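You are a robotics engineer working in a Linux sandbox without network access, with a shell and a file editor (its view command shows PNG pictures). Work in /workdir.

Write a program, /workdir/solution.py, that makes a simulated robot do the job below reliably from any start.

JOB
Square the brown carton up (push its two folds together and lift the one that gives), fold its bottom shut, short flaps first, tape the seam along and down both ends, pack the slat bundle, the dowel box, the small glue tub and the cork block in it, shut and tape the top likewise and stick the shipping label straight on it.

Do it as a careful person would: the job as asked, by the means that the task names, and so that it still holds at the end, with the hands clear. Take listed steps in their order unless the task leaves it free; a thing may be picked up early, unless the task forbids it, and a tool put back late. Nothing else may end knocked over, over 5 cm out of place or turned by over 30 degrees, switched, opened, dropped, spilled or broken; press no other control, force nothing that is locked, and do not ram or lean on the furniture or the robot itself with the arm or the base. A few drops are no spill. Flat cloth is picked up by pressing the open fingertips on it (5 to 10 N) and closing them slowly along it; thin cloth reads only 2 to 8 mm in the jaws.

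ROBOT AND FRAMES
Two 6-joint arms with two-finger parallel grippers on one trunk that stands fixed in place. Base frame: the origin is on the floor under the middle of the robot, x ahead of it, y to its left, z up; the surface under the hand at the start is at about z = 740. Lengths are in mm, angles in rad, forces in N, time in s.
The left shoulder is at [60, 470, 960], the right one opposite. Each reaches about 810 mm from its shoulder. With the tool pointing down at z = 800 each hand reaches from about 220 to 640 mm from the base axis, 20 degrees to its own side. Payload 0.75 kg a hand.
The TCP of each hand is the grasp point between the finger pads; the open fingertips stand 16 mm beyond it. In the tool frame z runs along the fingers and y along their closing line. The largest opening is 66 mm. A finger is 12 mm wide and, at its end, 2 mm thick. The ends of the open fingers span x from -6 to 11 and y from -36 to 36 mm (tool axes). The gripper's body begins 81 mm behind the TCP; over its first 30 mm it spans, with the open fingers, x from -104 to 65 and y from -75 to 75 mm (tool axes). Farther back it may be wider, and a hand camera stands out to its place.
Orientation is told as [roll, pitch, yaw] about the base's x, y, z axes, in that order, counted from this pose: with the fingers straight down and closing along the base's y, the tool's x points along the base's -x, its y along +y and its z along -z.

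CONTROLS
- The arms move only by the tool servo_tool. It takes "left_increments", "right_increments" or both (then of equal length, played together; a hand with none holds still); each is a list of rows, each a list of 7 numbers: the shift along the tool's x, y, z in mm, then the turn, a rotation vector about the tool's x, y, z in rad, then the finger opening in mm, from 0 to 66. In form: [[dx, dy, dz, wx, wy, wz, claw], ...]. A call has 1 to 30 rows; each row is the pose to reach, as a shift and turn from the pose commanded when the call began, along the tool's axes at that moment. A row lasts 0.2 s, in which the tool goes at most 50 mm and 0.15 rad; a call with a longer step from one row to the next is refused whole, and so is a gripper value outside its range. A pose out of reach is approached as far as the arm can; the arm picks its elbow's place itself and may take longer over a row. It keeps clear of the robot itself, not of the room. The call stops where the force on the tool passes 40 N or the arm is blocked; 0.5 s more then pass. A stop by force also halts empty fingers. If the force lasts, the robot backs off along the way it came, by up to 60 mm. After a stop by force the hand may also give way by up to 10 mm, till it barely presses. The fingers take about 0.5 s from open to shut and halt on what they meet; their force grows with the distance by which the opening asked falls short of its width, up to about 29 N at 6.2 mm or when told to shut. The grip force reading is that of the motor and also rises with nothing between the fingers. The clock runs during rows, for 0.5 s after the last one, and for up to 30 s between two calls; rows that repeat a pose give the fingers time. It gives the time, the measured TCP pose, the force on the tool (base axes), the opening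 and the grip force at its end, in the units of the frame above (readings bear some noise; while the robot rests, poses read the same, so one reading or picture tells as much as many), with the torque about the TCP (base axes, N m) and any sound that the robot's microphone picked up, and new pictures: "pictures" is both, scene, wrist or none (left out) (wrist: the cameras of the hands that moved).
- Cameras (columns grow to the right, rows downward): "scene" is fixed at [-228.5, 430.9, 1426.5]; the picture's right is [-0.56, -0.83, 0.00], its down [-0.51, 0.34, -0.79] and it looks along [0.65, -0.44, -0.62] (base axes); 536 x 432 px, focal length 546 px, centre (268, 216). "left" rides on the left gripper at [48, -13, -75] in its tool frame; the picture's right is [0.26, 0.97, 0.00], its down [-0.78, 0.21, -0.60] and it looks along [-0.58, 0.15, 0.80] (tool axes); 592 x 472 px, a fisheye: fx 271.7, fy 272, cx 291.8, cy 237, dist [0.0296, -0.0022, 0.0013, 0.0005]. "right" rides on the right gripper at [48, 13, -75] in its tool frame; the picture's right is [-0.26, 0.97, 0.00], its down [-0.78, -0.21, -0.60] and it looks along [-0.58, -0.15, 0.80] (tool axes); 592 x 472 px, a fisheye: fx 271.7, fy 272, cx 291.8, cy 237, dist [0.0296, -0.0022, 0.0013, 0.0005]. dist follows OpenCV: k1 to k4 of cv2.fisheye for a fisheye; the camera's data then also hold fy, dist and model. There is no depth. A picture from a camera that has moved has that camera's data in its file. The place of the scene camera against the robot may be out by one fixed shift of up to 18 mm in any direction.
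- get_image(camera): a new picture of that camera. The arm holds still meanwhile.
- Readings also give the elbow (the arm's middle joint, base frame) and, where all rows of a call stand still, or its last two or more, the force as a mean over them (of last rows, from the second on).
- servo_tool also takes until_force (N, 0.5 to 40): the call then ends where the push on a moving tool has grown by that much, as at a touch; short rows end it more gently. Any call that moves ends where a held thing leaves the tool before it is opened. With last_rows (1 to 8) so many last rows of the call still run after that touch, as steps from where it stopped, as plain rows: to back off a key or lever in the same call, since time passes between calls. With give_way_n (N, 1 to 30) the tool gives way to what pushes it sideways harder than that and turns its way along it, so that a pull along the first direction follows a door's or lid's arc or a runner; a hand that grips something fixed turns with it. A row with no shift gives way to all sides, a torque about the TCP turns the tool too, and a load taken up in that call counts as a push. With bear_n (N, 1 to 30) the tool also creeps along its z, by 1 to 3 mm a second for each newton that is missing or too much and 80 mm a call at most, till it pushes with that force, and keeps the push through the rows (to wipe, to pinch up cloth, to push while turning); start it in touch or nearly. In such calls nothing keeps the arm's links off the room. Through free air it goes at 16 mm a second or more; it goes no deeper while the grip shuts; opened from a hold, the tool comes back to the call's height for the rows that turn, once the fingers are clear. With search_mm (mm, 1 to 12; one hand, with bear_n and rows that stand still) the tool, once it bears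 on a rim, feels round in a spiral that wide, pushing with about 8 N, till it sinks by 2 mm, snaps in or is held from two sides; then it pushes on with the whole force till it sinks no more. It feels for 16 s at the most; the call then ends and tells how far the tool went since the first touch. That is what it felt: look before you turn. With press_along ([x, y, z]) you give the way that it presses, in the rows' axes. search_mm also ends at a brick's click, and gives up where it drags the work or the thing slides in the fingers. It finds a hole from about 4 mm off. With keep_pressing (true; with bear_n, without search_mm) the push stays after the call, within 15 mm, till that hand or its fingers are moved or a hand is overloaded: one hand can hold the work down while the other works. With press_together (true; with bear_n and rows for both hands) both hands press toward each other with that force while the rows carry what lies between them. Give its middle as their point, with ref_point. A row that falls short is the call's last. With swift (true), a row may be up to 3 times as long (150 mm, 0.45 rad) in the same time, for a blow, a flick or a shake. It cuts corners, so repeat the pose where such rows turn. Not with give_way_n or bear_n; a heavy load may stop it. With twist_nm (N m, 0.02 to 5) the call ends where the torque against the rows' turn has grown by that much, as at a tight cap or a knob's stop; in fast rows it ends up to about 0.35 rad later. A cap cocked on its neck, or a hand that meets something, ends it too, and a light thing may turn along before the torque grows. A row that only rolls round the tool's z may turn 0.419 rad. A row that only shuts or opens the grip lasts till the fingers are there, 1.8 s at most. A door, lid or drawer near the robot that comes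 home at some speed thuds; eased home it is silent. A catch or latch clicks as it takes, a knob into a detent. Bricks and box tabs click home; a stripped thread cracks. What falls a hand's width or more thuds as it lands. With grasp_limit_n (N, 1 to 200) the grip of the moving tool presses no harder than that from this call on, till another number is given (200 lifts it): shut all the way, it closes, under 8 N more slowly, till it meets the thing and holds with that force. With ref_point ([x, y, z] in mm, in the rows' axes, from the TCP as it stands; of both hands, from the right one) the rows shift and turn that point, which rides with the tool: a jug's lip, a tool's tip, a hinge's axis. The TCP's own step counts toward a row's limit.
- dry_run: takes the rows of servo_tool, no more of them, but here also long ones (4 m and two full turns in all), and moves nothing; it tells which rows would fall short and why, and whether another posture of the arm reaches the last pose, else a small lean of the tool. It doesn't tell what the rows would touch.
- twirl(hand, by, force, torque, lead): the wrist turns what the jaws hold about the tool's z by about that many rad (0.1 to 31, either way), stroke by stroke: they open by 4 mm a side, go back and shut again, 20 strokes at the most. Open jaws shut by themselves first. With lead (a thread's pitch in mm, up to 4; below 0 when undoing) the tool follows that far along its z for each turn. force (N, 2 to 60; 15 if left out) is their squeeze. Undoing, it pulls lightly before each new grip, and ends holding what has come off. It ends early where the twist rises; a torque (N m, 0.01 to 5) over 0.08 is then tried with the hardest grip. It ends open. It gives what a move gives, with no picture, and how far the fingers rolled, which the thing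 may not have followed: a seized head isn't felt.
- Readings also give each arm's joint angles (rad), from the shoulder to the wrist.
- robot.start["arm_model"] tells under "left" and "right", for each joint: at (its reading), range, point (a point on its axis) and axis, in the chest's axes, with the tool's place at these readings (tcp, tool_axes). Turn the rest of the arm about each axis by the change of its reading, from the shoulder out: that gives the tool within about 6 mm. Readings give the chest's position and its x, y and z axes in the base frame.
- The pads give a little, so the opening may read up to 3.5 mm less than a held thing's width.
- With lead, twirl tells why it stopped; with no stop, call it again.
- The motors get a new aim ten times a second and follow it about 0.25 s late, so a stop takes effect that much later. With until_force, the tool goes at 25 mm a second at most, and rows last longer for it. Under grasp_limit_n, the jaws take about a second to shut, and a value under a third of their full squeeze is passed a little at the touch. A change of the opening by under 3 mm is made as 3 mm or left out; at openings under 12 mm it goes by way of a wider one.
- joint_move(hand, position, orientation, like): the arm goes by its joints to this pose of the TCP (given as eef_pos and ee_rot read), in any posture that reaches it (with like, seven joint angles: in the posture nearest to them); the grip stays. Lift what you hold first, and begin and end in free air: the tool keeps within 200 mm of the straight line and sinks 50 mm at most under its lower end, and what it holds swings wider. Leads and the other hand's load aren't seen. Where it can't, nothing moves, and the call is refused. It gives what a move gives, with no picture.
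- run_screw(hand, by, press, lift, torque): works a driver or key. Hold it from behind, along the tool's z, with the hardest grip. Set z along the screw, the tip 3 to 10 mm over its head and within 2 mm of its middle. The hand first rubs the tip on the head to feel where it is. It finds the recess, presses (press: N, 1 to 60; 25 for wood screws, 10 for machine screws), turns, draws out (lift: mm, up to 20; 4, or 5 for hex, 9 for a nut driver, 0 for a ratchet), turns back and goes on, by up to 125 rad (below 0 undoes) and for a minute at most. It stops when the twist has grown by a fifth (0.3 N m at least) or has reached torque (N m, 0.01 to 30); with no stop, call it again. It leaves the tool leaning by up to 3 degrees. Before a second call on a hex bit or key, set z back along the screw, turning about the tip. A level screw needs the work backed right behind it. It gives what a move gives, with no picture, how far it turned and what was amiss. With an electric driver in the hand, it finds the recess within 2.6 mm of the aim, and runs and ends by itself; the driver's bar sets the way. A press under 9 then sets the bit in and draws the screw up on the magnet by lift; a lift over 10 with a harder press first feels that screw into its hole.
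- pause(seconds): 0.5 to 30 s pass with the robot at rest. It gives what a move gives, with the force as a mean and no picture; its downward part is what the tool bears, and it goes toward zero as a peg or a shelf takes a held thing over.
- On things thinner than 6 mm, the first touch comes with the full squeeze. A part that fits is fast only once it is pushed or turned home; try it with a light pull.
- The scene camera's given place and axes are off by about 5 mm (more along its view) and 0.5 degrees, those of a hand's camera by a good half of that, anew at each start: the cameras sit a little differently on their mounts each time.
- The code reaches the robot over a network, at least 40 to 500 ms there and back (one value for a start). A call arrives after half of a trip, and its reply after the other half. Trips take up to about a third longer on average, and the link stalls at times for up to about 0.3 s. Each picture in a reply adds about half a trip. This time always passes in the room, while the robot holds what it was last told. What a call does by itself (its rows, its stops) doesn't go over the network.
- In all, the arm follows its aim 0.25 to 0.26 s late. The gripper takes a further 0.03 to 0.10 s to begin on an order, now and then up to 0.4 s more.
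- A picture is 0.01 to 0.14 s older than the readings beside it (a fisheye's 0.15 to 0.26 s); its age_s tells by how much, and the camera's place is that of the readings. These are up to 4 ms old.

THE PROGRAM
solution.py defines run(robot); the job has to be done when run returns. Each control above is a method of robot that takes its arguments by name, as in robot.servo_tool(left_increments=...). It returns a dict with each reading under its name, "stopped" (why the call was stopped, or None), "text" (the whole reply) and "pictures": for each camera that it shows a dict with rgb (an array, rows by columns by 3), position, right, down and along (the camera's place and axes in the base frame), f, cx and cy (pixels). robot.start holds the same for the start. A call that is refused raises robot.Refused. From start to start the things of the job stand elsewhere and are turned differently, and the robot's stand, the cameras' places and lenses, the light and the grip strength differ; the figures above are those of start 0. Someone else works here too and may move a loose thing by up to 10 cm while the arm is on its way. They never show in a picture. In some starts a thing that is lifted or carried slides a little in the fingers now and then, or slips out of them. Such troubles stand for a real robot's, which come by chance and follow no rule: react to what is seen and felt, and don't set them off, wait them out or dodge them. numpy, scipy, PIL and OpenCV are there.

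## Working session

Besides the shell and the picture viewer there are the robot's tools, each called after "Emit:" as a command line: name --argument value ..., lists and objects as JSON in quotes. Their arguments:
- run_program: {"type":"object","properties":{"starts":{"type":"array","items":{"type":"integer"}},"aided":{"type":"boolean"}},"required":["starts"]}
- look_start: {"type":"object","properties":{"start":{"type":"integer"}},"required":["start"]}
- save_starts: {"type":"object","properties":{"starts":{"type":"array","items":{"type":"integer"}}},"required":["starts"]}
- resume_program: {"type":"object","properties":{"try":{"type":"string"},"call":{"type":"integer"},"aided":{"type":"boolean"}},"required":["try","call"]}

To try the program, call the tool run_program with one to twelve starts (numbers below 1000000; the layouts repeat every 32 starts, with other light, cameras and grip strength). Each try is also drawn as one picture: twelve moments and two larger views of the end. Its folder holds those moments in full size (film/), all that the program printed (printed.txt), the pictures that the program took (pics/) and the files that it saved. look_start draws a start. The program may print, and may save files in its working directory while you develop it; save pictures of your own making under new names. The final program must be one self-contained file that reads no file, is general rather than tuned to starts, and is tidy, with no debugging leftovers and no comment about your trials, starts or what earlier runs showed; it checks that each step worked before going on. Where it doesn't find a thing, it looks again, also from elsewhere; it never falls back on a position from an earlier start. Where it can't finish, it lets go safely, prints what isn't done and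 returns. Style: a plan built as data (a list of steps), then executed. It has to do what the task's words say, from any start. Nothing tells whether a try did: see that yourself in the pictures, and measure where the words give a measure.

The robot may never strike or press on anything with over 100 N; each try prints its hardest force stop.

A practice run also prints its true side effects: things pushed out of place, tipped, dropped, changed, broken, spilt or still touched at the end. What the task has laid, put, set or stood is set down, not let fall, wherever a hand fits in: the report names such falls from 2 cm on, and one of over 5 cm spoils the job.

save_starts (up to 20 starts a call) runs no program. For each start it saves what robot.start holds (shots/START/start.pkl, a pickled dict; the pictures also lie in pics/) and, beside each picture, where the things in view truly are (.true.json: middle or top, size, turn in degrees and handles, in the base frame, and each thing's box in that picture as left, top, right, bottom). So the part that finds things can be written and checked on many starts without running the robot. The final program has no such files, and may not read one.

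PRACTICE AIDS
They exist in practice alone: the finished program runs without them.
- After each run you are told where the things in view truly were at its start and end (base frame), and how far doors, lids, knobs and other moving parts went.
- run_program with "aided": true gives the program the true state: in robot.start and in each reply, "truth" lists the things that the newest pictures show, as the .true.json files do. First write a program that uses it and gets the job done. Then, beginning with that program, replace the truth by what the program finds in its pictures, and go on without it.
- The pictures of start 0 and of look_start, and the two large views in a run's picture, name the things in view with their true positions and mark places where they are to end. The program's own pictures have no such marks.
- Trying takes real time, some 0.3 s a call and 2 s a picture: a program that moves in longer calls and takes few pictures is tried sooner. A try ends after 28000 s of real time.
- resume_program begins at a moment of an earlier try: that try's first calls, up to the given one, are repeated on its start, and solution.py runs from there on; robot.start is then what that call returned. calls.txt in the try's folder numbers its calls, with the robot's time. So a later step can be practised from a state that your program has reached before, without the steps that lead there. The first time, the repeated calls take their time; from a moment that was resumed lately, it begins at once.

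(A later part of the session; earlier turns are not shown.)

```bash
cd /workdir && wc -l src/*.py
```

```text
   131 src/a_geom.py
   291 src/b_robot.py
   123 src/c_view.py
   185 src/d_plan.py
    98 src/e_things.py
   260 src/f_moves.py
   237 src/g_sight.py
   135 src/h_state.py
   728 src/i_steps.py
    72 src/j_main.py
  2260 total
```

```bash
cd /workdir && cat src/a_geom.py src/b_robot.py
```

```text
"""Squares up, tapes, packs, shuts and labels a carton with two arms.

Lengths are in mm and all poses are 4 x 4 matrices in the robot's base frame.
"""
import itertools
import re
from functools import partial

import cv2
import numpy as np
from scipy.optimize import least_squares

X, Y, Z = np.eye(3)
DOWN = np.diag([-1.0, 1.0, -1.0])


class Failure(Exception):
    """A step cannot be completed."""


class Refusal(Failure):
    """The robot did not accept a call."""


class Slip(Failure):
    """What a hand held has left it."""


def require(fact, complaint):
    if not fact:
        raise Failure(complaint)


# ---------------------------------------------------------------- geometry

def vec(*a):
    return np.array(a, float)


def norm(v):
    return np.linalg.norm(v, axis=-1)


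def unit(v):
    v = np.asarray(v, float)
    return v / np.maximum(norm(v), 1e-12)[..., None]


def wrap(a, period=2 * np.pi):
    return (a + period / 2) % period - period / 2


def cosd(a):
    return np.cos(np.radians(a))


def sind(a):
    return np.sin(np.radians(a))


def from_rotvec(w):
    return cv2.Rodrigues(np.asarray(w, float))[0]


def rotvec(R):
    return cv2.Rodrigues(np.ascontiguousarray(R[:3, :3]))[0].ravel()


def rot(axis, degrees):
    return from_rotvec(unit(axis) * np.radians(degrees))


def pose(p=(0, 0, 0), R=np.eye(3)):
    T = np.eye(4)
    T[:3, :3], T[:3, 3] = R, p
    return T


def shift(*p):
    return pose(np.hstack(p))


def turn(axis, degrees, about=(0, 0, 0)):
    R = rot(axis, degrees)
    return pose(about - R @ about, R)


def nudge(x):
    """A small motion: three shifts in mm and three turns in degrees."""
    return pose(x[:3], from_rotvec(np.radians(x[3:6])))


def inv(T):
    return pose(-T[:3, :3].T @ T[:3, 3], T[:3, :3].T)


def apply(T, P):
    return np.asarray(P, float) @ T[:3, :3].T + T[:3, 3]


def blend(A, B, t):
    w = rotvec(A[:3, :3].T @ B[:3, :3])
    return pose(A[:3, 3] + t * (B[:3, 3] - A[:3, 3]), A[:3, :3] @ from_rotvec(w * t))


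def gap(A, B):
    """Distance and angle (degrees) between two poses."""
    return norm(A[:3, 3] - B[:3, 3]), np.degrees(norm(rotvec(inv(A) @ B)))


def axes(z, x=None, y=None):
    """The rotation with this z axis whose x (or y) axis is nearest to the one given."""
    z = unit(z)
    y = unit(np.cross(z, x)) if y is None else unit(np.cross(z, np.cross(y, z)))
    return np.c_[np.cross(y, z), y, z]


def heading(v):
    return np.degrees(np.arctan2(v[1], v[0]))


def planar(x, y, yaw, z=0.0):
    return pose((x, y, z), rot(Z, yaw))


def padded(lists):
    """The lists, brought to one length by repeating their last entries."""
    lists = list(map(list, lists))
    return [entries + entries[-1:] * (max(map(len, lists)) - len(entries)) for entries in lists]


# ---------------------------------------------------------------- robot

TIP = 16.0


def tip_at(p, R):
    """The tool pose that puts the fingertips' midpoint at p."""
    return pose(p, R) @ shift(0, 0, -TIP)


class Arm:
    """Kinematics, calibration and the commanded and measured state of one arm."""

    JOINTS = [0, 1, 3, 4, 5, 6]
    SAG = vec(0.7, 0.15, 0.165, 0.7, 0.45, 3.0)  # degrees per N m
    FRICTION = vec(0.29, 0.15, 0.34, 0.11, 0.03, 0.22)  # degrees
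    LOAD_FRICTION = vec(0, 0.075, 0.035, 0, 0.15, 0)  # degrees per N m

    def __init__(self, name, start):
        self.name, self.side = name, 1 if name == "left" else -1
        model = start["arm_model"][name]
        at, points, dirs, self.limits = (np.array(model[k], float)[self.JOINTS]
                                         for k in ("at", "point", "axis", "range"))
        self.shoulder = points[1] + np.round(start["chest position"])
        upper = points[2] - points[1]
        self.upper, self.fore = norm(upper), norm(points[4] - points[2])
        self.hand = norm(model["tcp"] - points[4])
        self.crank = np.arctan2(upper @ np.cross(dirs[1], Z), upper[2]) - at[1]
        s = np.sign(dirs[0, 2])
        self.signs = vec(s, 1, 1, s, 1, s)
        self.offset, self.rise = np.zeros(6), 0 * Z
        self.read(start)
        self.mount = inv(self.reading) @ camera_pose(start["pictures"][name])
        self.mount_error = np.eye(4)
        self.load, self.cargo = (0.0, vec(0, 0, 0)), np.zeros((0, 4))
        self.opening = float(np.clip(self.width, 0, 66))
        self.resync()

    def read(self, reply):
        get = lambda key: np.array(reply[f"{self.name}_{key}"], float)
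        roll, pitch, yaw = np.degrees(get("ee_rot"))
        self.reading = pose(get("eef_pos") + self.rise, rot(Z, yaw) @ rot(Y, pitch) @ rot(X, roll) @ DOWN)
        self.joints = get("joint angles")[self.JOINTS]
        self.force, self.torque = get("contact_force"), get("ft_torque")
        self.width, self.squeeze = float(get("width")), float(get("gripper_force"))

    def resync(self):
        """Takes the place where the arm is as the place where it is meant to be."""
        self.q, self.aim = self.joints + self.offset, self.now
        self.trim, self.drag, self.sent = np.zeros(6), np.zeros(6), self.q
        self.command, self.synced = self.reading, False
        self.push = np.zeros(3)

    def motor_pose(self, q):
        """The pose to ask for so that, sagging and dragging, the joints come to q."""
        T, points, dirs = self.chain(q)
        masses = ((1, 0.8, 0.3 * points[1] + 0.7 * points[2]), (2, 0.73, 0.37 * points[2] + 0.63 * points[4]),
                  (5, 0.7, apply(T, (-10, 0, -110))), (5, self.load[0], apply(T, self.load[1])))
        weight = np.zeros(6)
        for last, kg, centre in masses:
            lever = (centre - points)[:last + 1]
            weight[:last + 1] += 0.00981 * kg * (lever[:, 0] * dirs[:last + 1, 1] - lever[:, 1] * dirs[:last + 1, 0])
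        weight -= 0.001 * (np.cross(apply(T, Z * TIP) - points, self.push) * dirs).sum(1)
        q = q + self.trim
        self.drag, self.sent = np.clip(self.drag + (q - self.sent) / 0.001, -1, 1), q
        friction = (self.FRICTION + self.LOAD_FRICTION * abs(weight)) * self.drag
        return self.fk(q - self.offset + np.radians(friction - self.SAG * weight))

    def corrected(self, reading, joints, offset):
        return self.fk(joints + offset) @ inv(self.fk(joints)) @ reading

    @property
    def now(self):
        return self.corrected(self.reading, self.joints, self.offset)

    def chain(self, q):
        """The tool pose, a point on each joint's axis and these axes."""
        R, p, points, dirs = np.eye(3), self.shoulder, [], []
        links = (0 * Z, self.upper * vec(np.sin(self.crank), 0, np.cos(self.crank)),
                 0 * Z, self.fore * Z, 0 * Z, self.hand * Z)
        for angle, sign, about_z, link in zip(q * self.signs, self.signs, (1, 0, 0, 1, 0, 1), links):
            c, s = np.cos(angle), np.sin(angle)
            points.append(p)
            dirs.append(R[:, 1 + about_z] * sign)
            R = R @ (((c, -s, 0), (s, c, 0), (0, 0, 1)) if about_z else ((c, 0, s), (0, 1, 0), (-s, 0, c)))
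            p = p + R @ link
        return pose(p, R), np.array(points), np.array(dirs)

    def fk(self, q):
        return self.chain(q)[0]

    def jacobian(self, q):
        T, points, dirs = self.chain(q)
        return T, np.r_[np.cross(dirs, T[:3, 3] - points).T, dirs.T]

    def slack(self, q):
        """How far (rad) the nearest joint is from its limit."""
        return min((q - self.offset - self.limits[:, 0]).min(), (self.limits[:, 1] - q + self.offset).min())

    def postures(self, T):
        """All joint angles within the limits that reach this pose."""
        w = T[:3, 3] - T[:3, 2] * self.hand - self.shoulder
        c = (w @ w - self.upper ** 2 - self.fore ** 2) / (2 * self.upper * self.fore)
        if abs(c) > 1:
            return []
        bend, waist = np.arccos(c), np.arctan2(w[1], w[0])
        lean = np.arctan2(np.hypot(w[0], w[1]), w[2]) - np.arctan2(self.fore * np.sin(bend), self.upper + self.fore * c)
        M = (from_rotvec(Z * waist) @ from_rotvec(Y * (lean + bend))).T @ T[:3, :3]
        a, b, d = np.arctan2(M[1, 2], M[0, 2]), np.arccos(np.clip(M[2, 2], -1, 1)), np.arctan2(M[2, 1], -M[2, 0])
        found = [vec(waist, lean - self.crank, bend + self.crank, *wrist) * self.signs
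                 for wrist in ((a, b, d), (wrap(a + np.pi), -b, wrap(d + np.pi)))]
        return [q for q in found if self.slack(q) > 0]

    def follow(self, T, q):
        """The joint angles for a pose close to that of q."""
        weights = vec(1, 1, 1, 200, 200, 200)
        for _ in range(30):
            at, J = self.jacobian(q)
            miss = np.r_[T[:3, 3] - at[:3, 3], rotvec(T[:3, :3] @ at[:3, :3].T)] * weights
            if norm(miss) < 0.2:
                break
            J = J * weights[:, None]
            q = q + np.linalg.solve(J.T @ J + 30 * np.eye(6), J.T @ miss)
        if norm(miss) > 3 or self.slack(q) < 0:
            raise Failure(f"the {self.name} hand cannot reach {T[:3, 3].round()} {q.round(2)}")
        return q

    def line(self, q, T, steps):
        qs, start = [q], self.fk(q)
        for t in steps:
            qs.append(self.follow(blend(start, T, t), qs[-1]))
        return qs


class Robot:
    """Moves both arms to true poses and takes pictures whose cameras are placed truly."""

    def __init__(self, link):
        self.link, self.heard = link, ""
        self.left, self.right = Arm("left", link.start), Arm("right", link.start)
        self.arms = (self.left, self.right)
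        self.scene_pose = camera_pose(link.start["pictures"]["scene"])

    def other(self, arm):
        return self.right if arm is self.left else self.left

    def call(self, control, **arguments):
        try:
            reply = getattr(self.link, control)(**arguments)
        except self.link.Refused as refusal:
            raise Refusal(str(refusal)) from refusal
        self.heard += "".join(line for line in reply["text"].splitlines() if line.startswith("heard"))
        if "left_eef_pos" in reply:
            for arm in self.arms:
                arm.read(reply)
        return reply

    def look(self, arm=None):
        name = arm.name if arm else "scene"
        picture = self.call("get_image", camera=name)["pictures"][name]
        if arm is None:
            return View(picture, self.scene_pose)
        reading = shift(arm.rise) @ camera_pose(picture)
        return View(picture, arm.corrected(reading, arm.joints, arm.offset) @ arm.mount_error, arm, reading)

    def level(self, rise):
        """From now on adds this shift to all places of the arms and the cameras."""
        self.scene_pose = shift(rise) @ self.scene_pose
        for arm in self.arms:
            arm.rise, arm.shoulder = arm.rise + rise, arm.shoulder + rise
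            arm.reading, arm.command, arm.aim = shift(rise) @ (arm.reading, arm.command, arm.aim)

    def stop_of(self, reply):
        """Raises if a call was stopped, unless only a flap left the gap between the fingers of an empty hand."""
        stopped = reply["stopped"] or ("out of reach" if "out of reach" in reply["text"] else "")
        if stopped and not any(f"({arm.name} hand): the held thing" in stopped for arm in self.arms if not arm.load[0]):
            for arm in self.arms:
                arm.resync()
            raise (Slip if "the held thing" in stopped else Failure)(stopped)
        return stopped

    def jump(self, arm, q):
        """Moves by an absolute order, after which the commanded pose is known exactly."""
        arm.trim = np.zeros(6)
        T = arm.motor_pose(q)
        R = T[:3, :3] @ DOWN
        angles = vec(np.arctan2(R[2, 1], R[2, 2]), -np.arcsin(R[2, 0]), np.arctan2(R[1, 0], R[0, 0]))
        reply = self.call("joint_move", hand=arm.name, position=(T[:3, 3] - arm.rise).tolist(),
                          orientation=angles.tolist(), like=np.insert(q, 2, 0).tolist())
        arm.command, arm.q, arm.aim, arm.synced = T, q, arm.fk(q), True
        if self.stop_of(reply):
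            self.sync(self.other(arm), arm)

    def sync(self, *arms):
        """Restores the commanded poses, which a stop has changed."""
        for arm in arms:
            try:
                self.jump(arm, arm.q)
            except Refusal:
                arm.command, arm.synced = arm.reading, True

    def play(self, tracks, **options):
        """Runs rows of (joint angles, opening, push) for one or both arms."""
        tracks = dict(zip(tracks, padded(tracks.values())))
        self.sync(*(arm for arm in tracks if not arm.synced))
        while any(tracks.values()):
            arguments, ends, done = dict(options), {}, 30
            for arm, rows in tracks.items():
                increments = arguments[arm.name + "_increments"] = []
                for arm.q, arm.opening, arm.push in rows[:done]:
                    ends[arm] = arm.motor_pose(arm.q)
                    step = inv(arm.command) @ ends[arm]
                    increments.append([*step[:3, 3].tolist(), *rotvec(step).tolist(), float(arm.opening)])
            try:
                reply = self.call("servo_tool", **arguments)
            except Refusal:
                for arm in tracks:
                    arm.resync()
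                raise
            for arm in tracks:
                arm.command, arm.aim = ends[arm], arm.fk(arm.q)
            if self.stop_of(reply):
                row = re.search(r"row (\d+)", reply["stopped"])
                done = max(min(int(row[1]) if row else done, len(increments)) - 1, 0)
                for arm, rows in tracks.items():
                    arm.q, arm.opening, arm.push = rows[done]
                self.sync(*self.arms)
            tracks = {arm: rows[done:] for arm, rows in tracks.items()}

    def move(self, paths, step=30.0, hold=0, **options):
        """Moves along straight lines through waypoints: a pose, an opening, a push (N) or a tuple of these."""
        tracks = {arm: [(arm.q, arm.opening, arm.push)] for arm in paths}
        for waypoints in zip(*padded(paths.values())):
            legs, n = {}, 1
            for arm, waypoint in zip(paths, waypoints):
                q, opening, push = tracks[arm][-1]
                goal = [opening, push, arm.fk(q)]
                for part in waypoint if isinstance(waypoint, tuple) else (waypoint,):
                    goal[np.ndim(part)] = part
                lengths = vec(*gap(arm.fk(q), goal[2]), norm(goal[1] - push)) / (step, min(5.0, step / 2), 3)
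                legs[arm], n = goal, max(n, int(np.ceil(lengths.max() - 0.05)))
            while True:
                steps = np.arange(1, n + 1) / n
                qs = {arm: arm.line(tracks[arm][-1][0], goal[2], steps) for arm, goal in legs.items()}
                if n > 100 or max(abs(np.diff(q, axis=0)).max() for q in qs.values()) < 0.2:
                    break
                n *= 2
            for arm, (opening, push, _) in legs.items():
                before = tracks[arm][-1][2]
                tracks[arm] += [(q, opening, before + t * (push - before)) for q, t in zip(qs[arm][1:], steps)]
        return self.play({arm: rows[1:] + rows[-1:] * hold for arm, rows in tracks.items()}, **options)

    def go(self, arm, *waypoints, **options):
        return self.move({arm: waypoints}, **options)

    def swing(self, routes, hold=0):
        """Moves by the joints through lists of joint angles."""
        tracks = {}
        for arm, route in routes.items():
            rows, q = [], arm.q
            for goal in route:
                samples = [arm.fk(q + (goal - q) * t) for t in np.linspace(0, 1, 11)]
                worst = np.max([gap(a, b) for a, b in zip(samples, samples[1:])], axis=0) * 10
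                n = int(max(worst[0] / 30, worst[1] / 5, abs(goal - q).max() / 0.14)) + 1
                rows += [(q + (goal - q) * i / n, arm.opening, arm.push) for i in range(1, n + 1)]
                q = goal
            tracks[arm] = rows + rows[-1:] * hold
        return self.play(tracks)

    def flip(self, arm, q):
        """Bends the wrist through its straight posture to the other side."""
        try:
            self.jump(arm, q)
        except Refusal:
            self.swing({arm: [q]}, hold=2)
        if arm.joints[4] * q[4] < 0:
            arm.resync()
            raise Failure(f"the {arm.name} wrist has not flipped")

    def settle(self, *arms, within=1.5):
        """Trims the commands until the soft joints hold the tools where they are meant to be."""
        for _ in range(4):
            off = [arm for arm in arms if max(gap(arm.now, arm.aim) / vec(1, 0.7)) > within]
            if not off:
                break
            for arm in off:
                miss = arm.q - arm.follow(arm.now, arm.q)
                arm.trim = np.clip(arm.trim + np.clip(miss, -0.025, 0.025), -0.06, 0.06)
            self.play({arm: [(arm.q, arm.opening, arm.push)] * 2 for arm in off})
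```

```bash
cd /workdir && cat src/c_view.py src/d_plan.py src/e_things.py
```

```text
# ---------------------------------------------------------------- cameras

def camera_pose(picture):
    R = np.c_[picture["right"], picture["down"], picture["along"]]
    return pose(picture["position"], from_rotvec(rotvec(R)))


class View:
    """A picture together with its camera's lens and pose."""

    def __init__(self, picture, T, arm=None, reading=None):
        self.rgb, self.T, self.arm = np.asarray(picture["rgb"], np.uint8), T, arm
        self.focal = vec(picture["f"], picture.get("fy", picture["f"]))
        self.centre = vec(picture["cx"], picture["cy"]) - 0.5
        self.fisheye = np.r_[picture["dist"][::-1], 1] if picture.get("model") == "fisheye" else None
        self.reading, self.joints = reading, arm and arm.joints
        self.robot_balls = self.shades = self.colours = None

    @property
    def eye(self):
        return self.T[:3, 3]

    def project(self, P):
        q = (np.asarray(P, float) - self.eye) @ self.T[:3, :3]
        if self.fisheye is None:
            scale = 1 / np.maximum(q[..., 2], 1e-3)
        else:
            r = norm(q[..., :2]) + 1e-9
            angle = np.arctan2(r, q[..., 2])
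            scale = angle * np.polyval(self.fisheye, angle ** 2) / r
        return self.centre + self.focal * q[..., :2] * scale[..., None]

    def frames(self, P):
        uv = self.project(P)
        return (uv > 3).all(-1) & (uv + 4 < self.rgb.shape[1::-1]).all(-1) & (norm(uv - self.centre) < 1.15 * self.focal[0])

    def past_robot(self, P):
        """By how much the lines of sight to these points miss the robot and what it holds."""
        centres, radii, sight = self.robot_balls[:, :3] - self.eye, self.robot_balls[:, 3], P - self.eye
        nearest = np.clip(sight @ centres.T / norm(sight)[:, None] ** 2, 0, 1)[..., None] * sight[:, None]
        return (norm(nearest - centres) - radii)[:, norm(centres) > radii + 15].min(1)

    def own_rays(self, uv):
        xy = (np.asarray(uv, float) - self.centre) / self.focal
        r = norm(xy)[..., None] + 1e-9
        angle = np.arctan(r)
        if self.fisheye is not None:
            for _ in range(8):
                angle = r / np.polyval(self.fisheye, angle ** 2)
        return np.concatenate([xy / r * np.sin(angle), np.cos(angle)], -1)

    def rays(self, uv):
        return self.own_rays(uv) @ self.T[:3, :3].T

    def on_plane(self, uv, z):
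        v = self.rays(uv)
        return self.eye + v * ((z - self.eye[2]) / v[..., 2])[..., None]

    def features(self):
        """Rays (camera axes) and descriptors of corners away from the dark robot."""
        dark = (cv2.GaussianBlur(self.rgb, (0, 0), 1).max(2) < 70).astype(np.uint8)
        dark = cv2.dilate(cv2.morphologyEx(dark, cv2.MORPH_OPEN, np.ones((7, 7))), np.ones((13, 13)))
        sift = cv2.SIFT_create(nfeatures=900, contrastThreshold=0.015)
        spots, codes = sift.detectAndCompute(cv2.cvtColor(self.rgb, cv2.COLOR_RGB2GRAY), 1 - dark)
        fine = [i for i, spot in enumerate(spots) if spot.size < 9]
        if len(fine) < 2:
            return np.eye(3), np.zeros((3, 128))
        uv = np.array([spots[i].pt for i in fine]) - 0.25
        return self.own_rays(uv), np.sqrt(codes[fine] / codes[fine].sum(1, keepdims=True))


def match_views(views):
    """Pairs of rays that see the same corner, with the numbers of their views."""
    features = [view.features() for view in views]
    pairs = []
    for i, (rays_i, codes_i) in enumerate(features):
        for j, (rays_j, codes_j) in enumerate(features[:i]):
            likeness = codes_i @ codes_j.T
            best = likeness.argmax(1)
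            second, first = np.partition(likeness, -2, axis=1)[:, -2:].T
            mutual = likeness.argmax(0)[best] == np.arange(len(best))
            good = mutual & (1 - first < 0.5 * (1 - second)) & (first > 0.93)
            pairs += [(i, j, *a, *b) for a, b in zip(rays_i[good], rays_j[best[good]])]
    pairs = np.reshape(pairs, (-1, 8))
    return pairs[:, 0].astype(int), pairs[:, 1].astype(int), pairs[:, 2:5], pairs[:, 5:]


def calibrate(robot, views):
    """Finds joint offsets and camera mounts that make the views agree; gives the count of matches."""
    first, second, rays_a, rays_b = match_views(views)
    spread = np.r_[np.tile([1, 1, 1, 3, 2, 3, 2, 2, 4, 0.25, 0.25, 0.25], 2), 12, 12, 12, 0.5, 0.5, 0.5]

    def place(view, x):
        if view.arm is None:
            return robot.scene_pose @ nudge(x[24:])
        y = x[:12] if view.arm is robot.left else x[12:24]
        return view.arm.corrected(view.reading, view.joints, np.radians(y[:6])) @ nudge(y[6:])

    def misses(x):
        T = np.array([place(view, x) for view in views])
        a = np.einsum("nij,nj->ni", T[first, :3, :3], rays_a)
        b = np.einsum("nij,nj->ni", T[second, :3, :3], rays_b)
        base = T[first, :3, 3] - T[second, :3, 3]
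        na, nb = np.cross(base, a), np.cross(base, b)
        return 272 * (na * b).sum(1) / np.sqrt((na ** 2 + nb ** 2).sum(1) + 1)

    x = np.zeros(len(spread))
    for scale in (20, 10, 5, 3, 2, 1.2, 0.8, 0.6, 0.5, 0.5, 0.5, 0.5):
        miss = misses(x)
        J = np.array([misses(x + 0.01 * e) - miss for e in np.eye(len(x))]).T / 0.01
        JW = J.T / (scale ** 2 + miss ** 2) / 4
        x -= np.linalg.solve(JW @ J + np.diag(spread ** -2.0), JW @ miss + x / spread ** 2)
    agreed = abs(misses(x)) < 0.8
    for view, T in [(view, place(view, x)) for view in views]:
        view.T = T
    robot.scene_pose = robot.scene_pose @ nudge(x[24:])
    for arm, y in zip(robot.arms, (x[:12], x[12:24])):
        arm.q = arm.q - arm.offset + np.radians(y[:6])
        arm.offset, arm.mount_error, arm.aim, arm.sent = np.radians(y[:6]), nudge(y[6:]), arm.fk(arm.q), arm.q
    seen = np.bincount(np.r_[first[agreed], second[agreed]], minlength=len(views))
    return min(sum(n for n, view in zip(seen, views) if view.arm is arm) for arm in robot.arms)



# ---------------------------------------------------------------- planning

HOME = vec(0.15, -0.26, 2.0, 0, 1.2, 0.14)
TABLE = 740.0
PLATFORM = (shift(0, 0, 735), vec(370, 1400, 200))
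TABLE_TOP = (shift(700, 0, TABLE - 50), vec(1050, 2400, 100))


class Solids:
    """A set of boxes, each given as the pose of its middle and its size."""

    def __init__(self, boxes):
        self.T = np.reshape([inv(T) for T, _ in boxes], (-1, 4, 4))
        self.half = np.reshape([size for _, size in boxes], (-1, 1, 3)) / 2

    def local(self, points):
        return points @ self.T[:, :3, :3].transpose(0, 2, 1) + self.T[:, None, :3, 3]

    def distance(self, balls):
        """The least distance from the balls to the boxes."""
        out = abs(self.local(balls[:, :3])) - self.half
        return (norm(np.maximum(out, 0)) + np.minimum(out.max(2), 0) - balls[:, 3]).min(initial=np.inf)

    def hide(self, points, eye):
        """Which points lie behind a box, as seen from the eye."""
        start = self.local(points)
        way = self.local(eye[None]) - start + 1e-9
        enter, leave = ((side * np.sign(way) * (self.half - 0.1) - start) / way for side in (-1, 1))
        return (np.maximum(enter.max(2), 0) < np.minimum(leave.min(2), 1)).any(0)


class Scene(Solids):
    """All that an arm keeps clear of. At work its fingers may touch the table and the carton, but no other thing."""

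    def __init__(self, work, others):
        super().__init__([PLATFORM, TABLE_TOP, *work, *others])
        self.others = Solids(others)

    def clearance(self, balls):
        return min(self.others.distance(balls[:len(FINGER_BALLS)]), self.distance(balls[len(FINGER_BALLS):]))


def placed(T, balls):
    return np.c_[apply(T, balls[:, :3]), balls[:, 3]]


def ball_distance(a, b):
    return (norm(a[:, None, :3] - b[:, :3]) - a[:, None, 3] - b[:, 3]).min()


HAND_BALLS = np.array([(x, y, z, 12) for x, z in ((-15, -93), (15, -93), (-20, -112), (20, -112))
                       for y in (-64, -42, -20, 0, 20, 42, 64)]
                      + [(x, y, z, 21) for x, z in ((-77, -112), (-92, -117)) for y in (-7, 7)]
                      + [(-48, 0, -126, 20), (52, 9, -78, 15), (52, -9, -78, 15), (40, 0, -96, 18)]
                      + [(0, 0, z, 34) for z in (-125, -160, -200)], float)
FINGER = [*((5 + 0.13 * d, 1 + 0.185 * d, TIP - d, 1 + 0.185 * min(d, 70)) for d in (3, 9, 17, 27, 40, 56, 78)),
          (14, 31, -79, 12)]
FINGER_BALLS = np.concatenate([vec(*FINGER) * (x, y, 1, 1) for x in (-1, 1) for y in (-1, 1)])


def hand_balls(T, opening):
    """Balls that fill the hand, those of the fingers first."""
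    return placed(T, np.r_[FINGER_BALLS + np.outer(np.sign(FINGER_BALLS[:, 1]), (0, opening / 2, 0, 0)), HAND_BALLS])


def arm_balls(arm, q, opening):
    T, points, _ = arm.chain(q)
    links = np.r_[np.linspace(points[4], points[2], 8)[1:], np.linspace(points[2], points[1], 6)[1:4]]
    return np.r_[hand_balls(T, opening), np.c_[links, [34] * 5 + [42] * 5]]


def loaded_balls(arm, q, opening):
    return np.r_[arm_balls(arm, q, opening), placed(arm.fk(q), arm.cargo)]


def ease(arm, q):
    """How far a posture is from joint limits and singularities, on the scale of a clearance in mm."""
    return min(120 * arm.slack(q) - 4, 60 * abs(q[4]) - 8, 50 * q[2] - 8)


def continued(arm, q, T, depth=3):
    """The posture that a straight move from q to the pose ends in, if there is one."""
    ends = [end for end in arm.postures(T) if end[4] * q[4] > 0 and ease(arm, end) > 0]
    if not ends or abs(ends[0] - q).max() < 0.7:
        return ends[0] if ends else None
    halfway = continued(arm, q, blend(arm.fk(q), T, 0.5), depth - 1) if depth else None
    return None if halfway is None else continued(arm, halfway, T, depth - 1)


def rate(arm, path, scenes):
    """The best margin with which the arm can follow these waypoints, and its postures on the way."""
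    best = (-np.inf, None)
    for q in arm.postures(path[0][0]):
        qs = [q]
        while len(qs) < len(path) and qs[-1] is not None:
            qs.append(continued(arm, qs[-1], path[len(qs)][0]))
        if qs[-1] is not None:
            margins = [(ease(arm, q), scene.clearance(arm_balls(arm, q, waypoint[1])))
                       for q, waypoint, scene in zip(qs, path, itertools.cycle(scenes))]
            best = max(best, (np.min(margins) + 0.02 * np.min(margins, 0).sum(), qs), key=lambda b: b[0])
    return best


def choose(options, scenes, beside=None, enough=20.0):
    """Picks one of its paths for each arm; earlier paths win if their margin is enough.

    Gives the margin and {arm: (number of the path, postures)}. An arm that stays where it is may be named as beside.
    """
    ranked = []
    for arm, paths in options.items():
        rated = [rate(arm, path, scenes) for path in paths]
        rated = [(min(m, enough) - 2 * i / len(paths), i, qs) for i, (m, qs) in enumerate(rated) if qs]
        ranked.append([(m, i, qs, [loaded_balls(arm, q, w[1]) for q, w in zip(qs, paths[i])])
                       for m, i, qs in sorted(rated, key=lambda r: -r[0])[:12]])
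    best = (-np.inf, None)
    for combination in sorted(itertools.product(*ranked), key=lambda c: sorted(-r[0] for r in c)[::-1]):
        margin, tracks = min(r[0] for r in combination), [r[3] for r in combination]
        if margin <= best[0]:
            break
        if beside:
            tracks.append([loaded_balls(beside, beside.q, beside.width)])
        if len(tracks) > 1:
            margin = min(margin, min(map(ball_distance, *padded(tracks))) - 8)
        if margin > best[0]:
            best = (margin, {arm: r[1:3] for arm, r in zip(options, combination)})
    return best


def legs(a, b):
    """The postures from a to b; where the wrist flips over, its middle joint moves alone."""
    if a[4] * b[4] > 0:
        return [a, b]
    straight = a + (b - a) * a[4] / (a[4] - b[4])
    return [a, *(straight + np.copysign(0.3, end[4]) * np.eye(6)[4] for end in (a, b)), b]


def route(robot, arm, goal, scene, attempt):
    """Postures by way of which the arm and its cargo get to the goal without touching anything."""
    other = robot.other(arm)
    others = loaded_balls(other, other.q, other.width)

    def clearance(q):
        balls = loaded_balls(arm, q, arm.width)
        return min(scene.distance(balls), ball_distance(balls, others) - 8)

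    ends = [(q, clearance(q) - 1) for q in (arm.q, goal)]

    def free(a, b):
        stops = legs(a, b)
        steps = np.concatenate([np.linspace(p, q, int(abs(q - p).max() / 0.04) + 2) for p, q in zip(stops, stops[1:])])
        return all(clearance(q) > min(20, *(c + 15 * abs(q - end).max() for end, c in ends))
                   for q in (*steps[3::6], *steps))

    def length(via):
        return abs(np.diff([arm.q, *via, goal], axis=0) * (2, 2, 2, 1, 1, 0.5)).max(1).sum()

    def stopover(t, size):
        q = arm.q + (goal - arm.q) * t + size * dice.normal((0, -0.3, -0.1, 0, 0, 0), 0.3)
        q[4] = np.copysign(max(abs(q[4]), 0.35), goal[4] if goal[4] * arm.q[4] > 0 else q[4])
        return np.clip(q, arm.limits[:, 0] + 0.2, arm.limits[:, 1] - 0.2)

    if attempt == 0 and free(arm.q, goal):
        return [goal]
    dice = np.random.default_rng(attempt)
    detours = [[stopover(t, size) for t in ts]
               for size in dice.uniform(0.2, 1.8, 250) + 0.2 * attempt for ts in ([dice.uniform(size=6)], [0, 1])]
    for via in sorted(detours, key=length):
        if all(map(free, [arm.q, *via], [*via, goal])):
            return [*via, goal]
    return None


def travel(robot, arm, goal, scene):
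    """Takes the arm through free air to a posture."""
    if arm.push.any():
        robot.go(arm, 0 * Z)
    postures = next(filter(None, (route(robot, arm, goal, scene, attempt) for attempt in range(4))), None)
    require(postures, f"the {arm.name} arm finds no free way")
    for posture in postures:
        for q in legs(arm.q, posture)[1:]:
            if q[4] * arm.q[4] < 0:
                robot.flip(arm, q)
            else:
                robot.swing({arm: [q]})


# ---------------------------------------------------------------- things

LENGTH, WIDTH, HEIGHT, FLAP, BOARD = 220.0, 150.0, 91.0, 75.0, 3.5
CORNERS = np.array(list(itertools.product((-0.5, 0.5), repeat=3)))
ROLLER = vec(141.5, -51, 0)
GUN_HOLD = pose((-44, -17, 3), axes(vec(1, 0, -1), y=-Y))
GUN_BALLS = np.array([(35 + 32 * cosd(a), 8 + 32 * sind(a), 0, 32) for a in range(0, 360, 60)]
                     + [(138, -48, 0, 26), (120, -25, 0, 28), (85, -25, 0, 36)])
LABEL_BALLS = np.array([(0, 20, -20, 50.0)])
SIZES = dict(slat=vec(140, 46, 30), dowel=vec(85, 52, 34), tub=vec(55, 55, 34), cork=vec(90, 50, 28))
SHAPES = dict(gun=[((35, 8, 0), (112, 76, 58)), ((35, 8, 0), (76, 112, 58)), ((112, -34, 0), (88, 62, 58)),
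                   ((-86, -17, -7), (135, 22, 42)), ((-20, -9, -25), (36, 62, 8))],
              feeder=[((0, 14, -37), (120, 146, 76))], label=[((0, 0, 0), (76, 114, 0))],
              leaflet=[((97 + 19 * i, 0, 29 + 67 * i), (194 - 38 * i, 420, 67)) for i in range(4)])
WEIGHTS = dict(slat=0.1, dowel=0.08, tub=0.08, cork=0.04, gun=0.42, label=0.002)
GRIP_WIDTHS = dict(slat=45, dowel=51, tub=54, cork=49, gun=21)
SQUEEZES = dict(slat=25, dowel=10, tub=10, cork=10, gun=200)


def boxes_of(name, T):
    """The boxes that a thing at this pose fills."""
    return [(T @ shift(*middle), vec(*size)) for middle, size in SHAPES.get(name) or [((0, 0, 0), SIZES[name])]]


def box_balls(size):
    """Balls that roughly fill a box."""
    radius = size.min() / 2
    rows = [np.linspace(radius - side / 2, side / 2 - radius, int(side / radius)) for side in size]
    return np.array([(*p, radius + 2) for p in itertools.product(*rows)])


def balls_of(name, T):
    return np.concatenate([placed(middle, box_balls(np.maximum(size, 30))) for middle, size in boxes_of(name, T)])


class Carton:
    """The carton's middle (x along its length, z toward the end being worked on) and the angles of its creases."""

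    def __init__(self, T, corner=2.0, flaps=np.zeros(8)):
        self.T, self.corner, self.flaps = T, corner, np.array(flaps, float)

    def changed(self, **state):
        return Carton(**{**vars(self), **state})

    def folded(self, far, back=0, front=0, nearer=None):
        """The same carton with its upper flaps at these angles; the short ones are the far and the nearer one."""
        return self.changed(flaps=np.r_[back, far, front, nearer or far, self.flaps[4:]])

    @property
    def shut(self):
        return self.flaps[[0, 2]].min() > 75

    @property
    def trapped(self):
        """Whether a long flap leans over the short ones far enough to keep them down."""
        return self.flaps[[0, 2]].max() > 26

    def holds(self, T, height):
        """Whether a pose is between the walls and at most this high above their middle."""
        return (abs(apply(inv(self.T), T[:3, 3])) < (LENGTH / 2, WIDTH / 2, height)).all()

    def turned_over(self):
        """The same carton, told from its other end."""
        return Carton(self.T @ turn(X, 180), 180 - self.corner, self.flaps[[6, 5, 4, 7, 2, 1, 0, 3]])

    def turned_round(self):
        """The same carton, told with its x axis the other way."""
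        return Carton(self.T @ turn(Z, 180), self.corner, self.flaps[[2, 3, 0, 1, 6, 7, 4, 5]])

    def walls(self):
        """For each wall the middle of its inner face, with y pointing outward, and its length."""
        along, across = LENGTH / 2 * X, WIDTH / 2 * vec(cosd(self.corner), sind(self.corner), 0)
        corners = [along + across, along - across, -along - across, -along + across]
        return [(self.T @ pose((a + b) / 2, axes(Z, x=b - a)), norm(b - a))
                for a, b in zip(np.roll(corners, 1, 0), corners)]

    def hinge(self, i):
        """The middle of an upper flap's crease, with the axes of its wall."""
        return self.walls()[i][0] @ shift(0, BOARD / 2, HEIGHT / 2 - BOARD * (i % 2))

    def hull(self):
        """The upright box around the carton."""
        frame = planar(0, 0, heading(self.T[:3, 0]))
        corners = np.concatenate([apply(inv(frame) @ T, CORNERS * size) for T, size in self.boxes()])
        return frame @ shift((corners.min(0) + corners.max(0)) / 2), np.ptp(corners, axis=0)

    def boxes(self):
        """The four walls, the four upper flaps and the four lower flaps."""
        walls, flaps = [], ([], [])
        for i, (T, length) in enumerate(self.walls()):
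            middle, height = T @ shift(0, BOARD / 2, 0), HEIGHT - 2 * BOARD * (i % 2)
            walls.append((middle, vec(length, BOARD, height)))
            for end, up in enumerate((1, -1)):
                hinge = middle @ pose(Z * up * height / 2, rot(X, up * self.flaps[4 * end + i]))
                flaps[end].append((hinge @ shift(0, 0, up * FLAP / 2), vec(length - 6, BOARD, FLAP)))
        return walls + flaps[0] + flaps[1]
```

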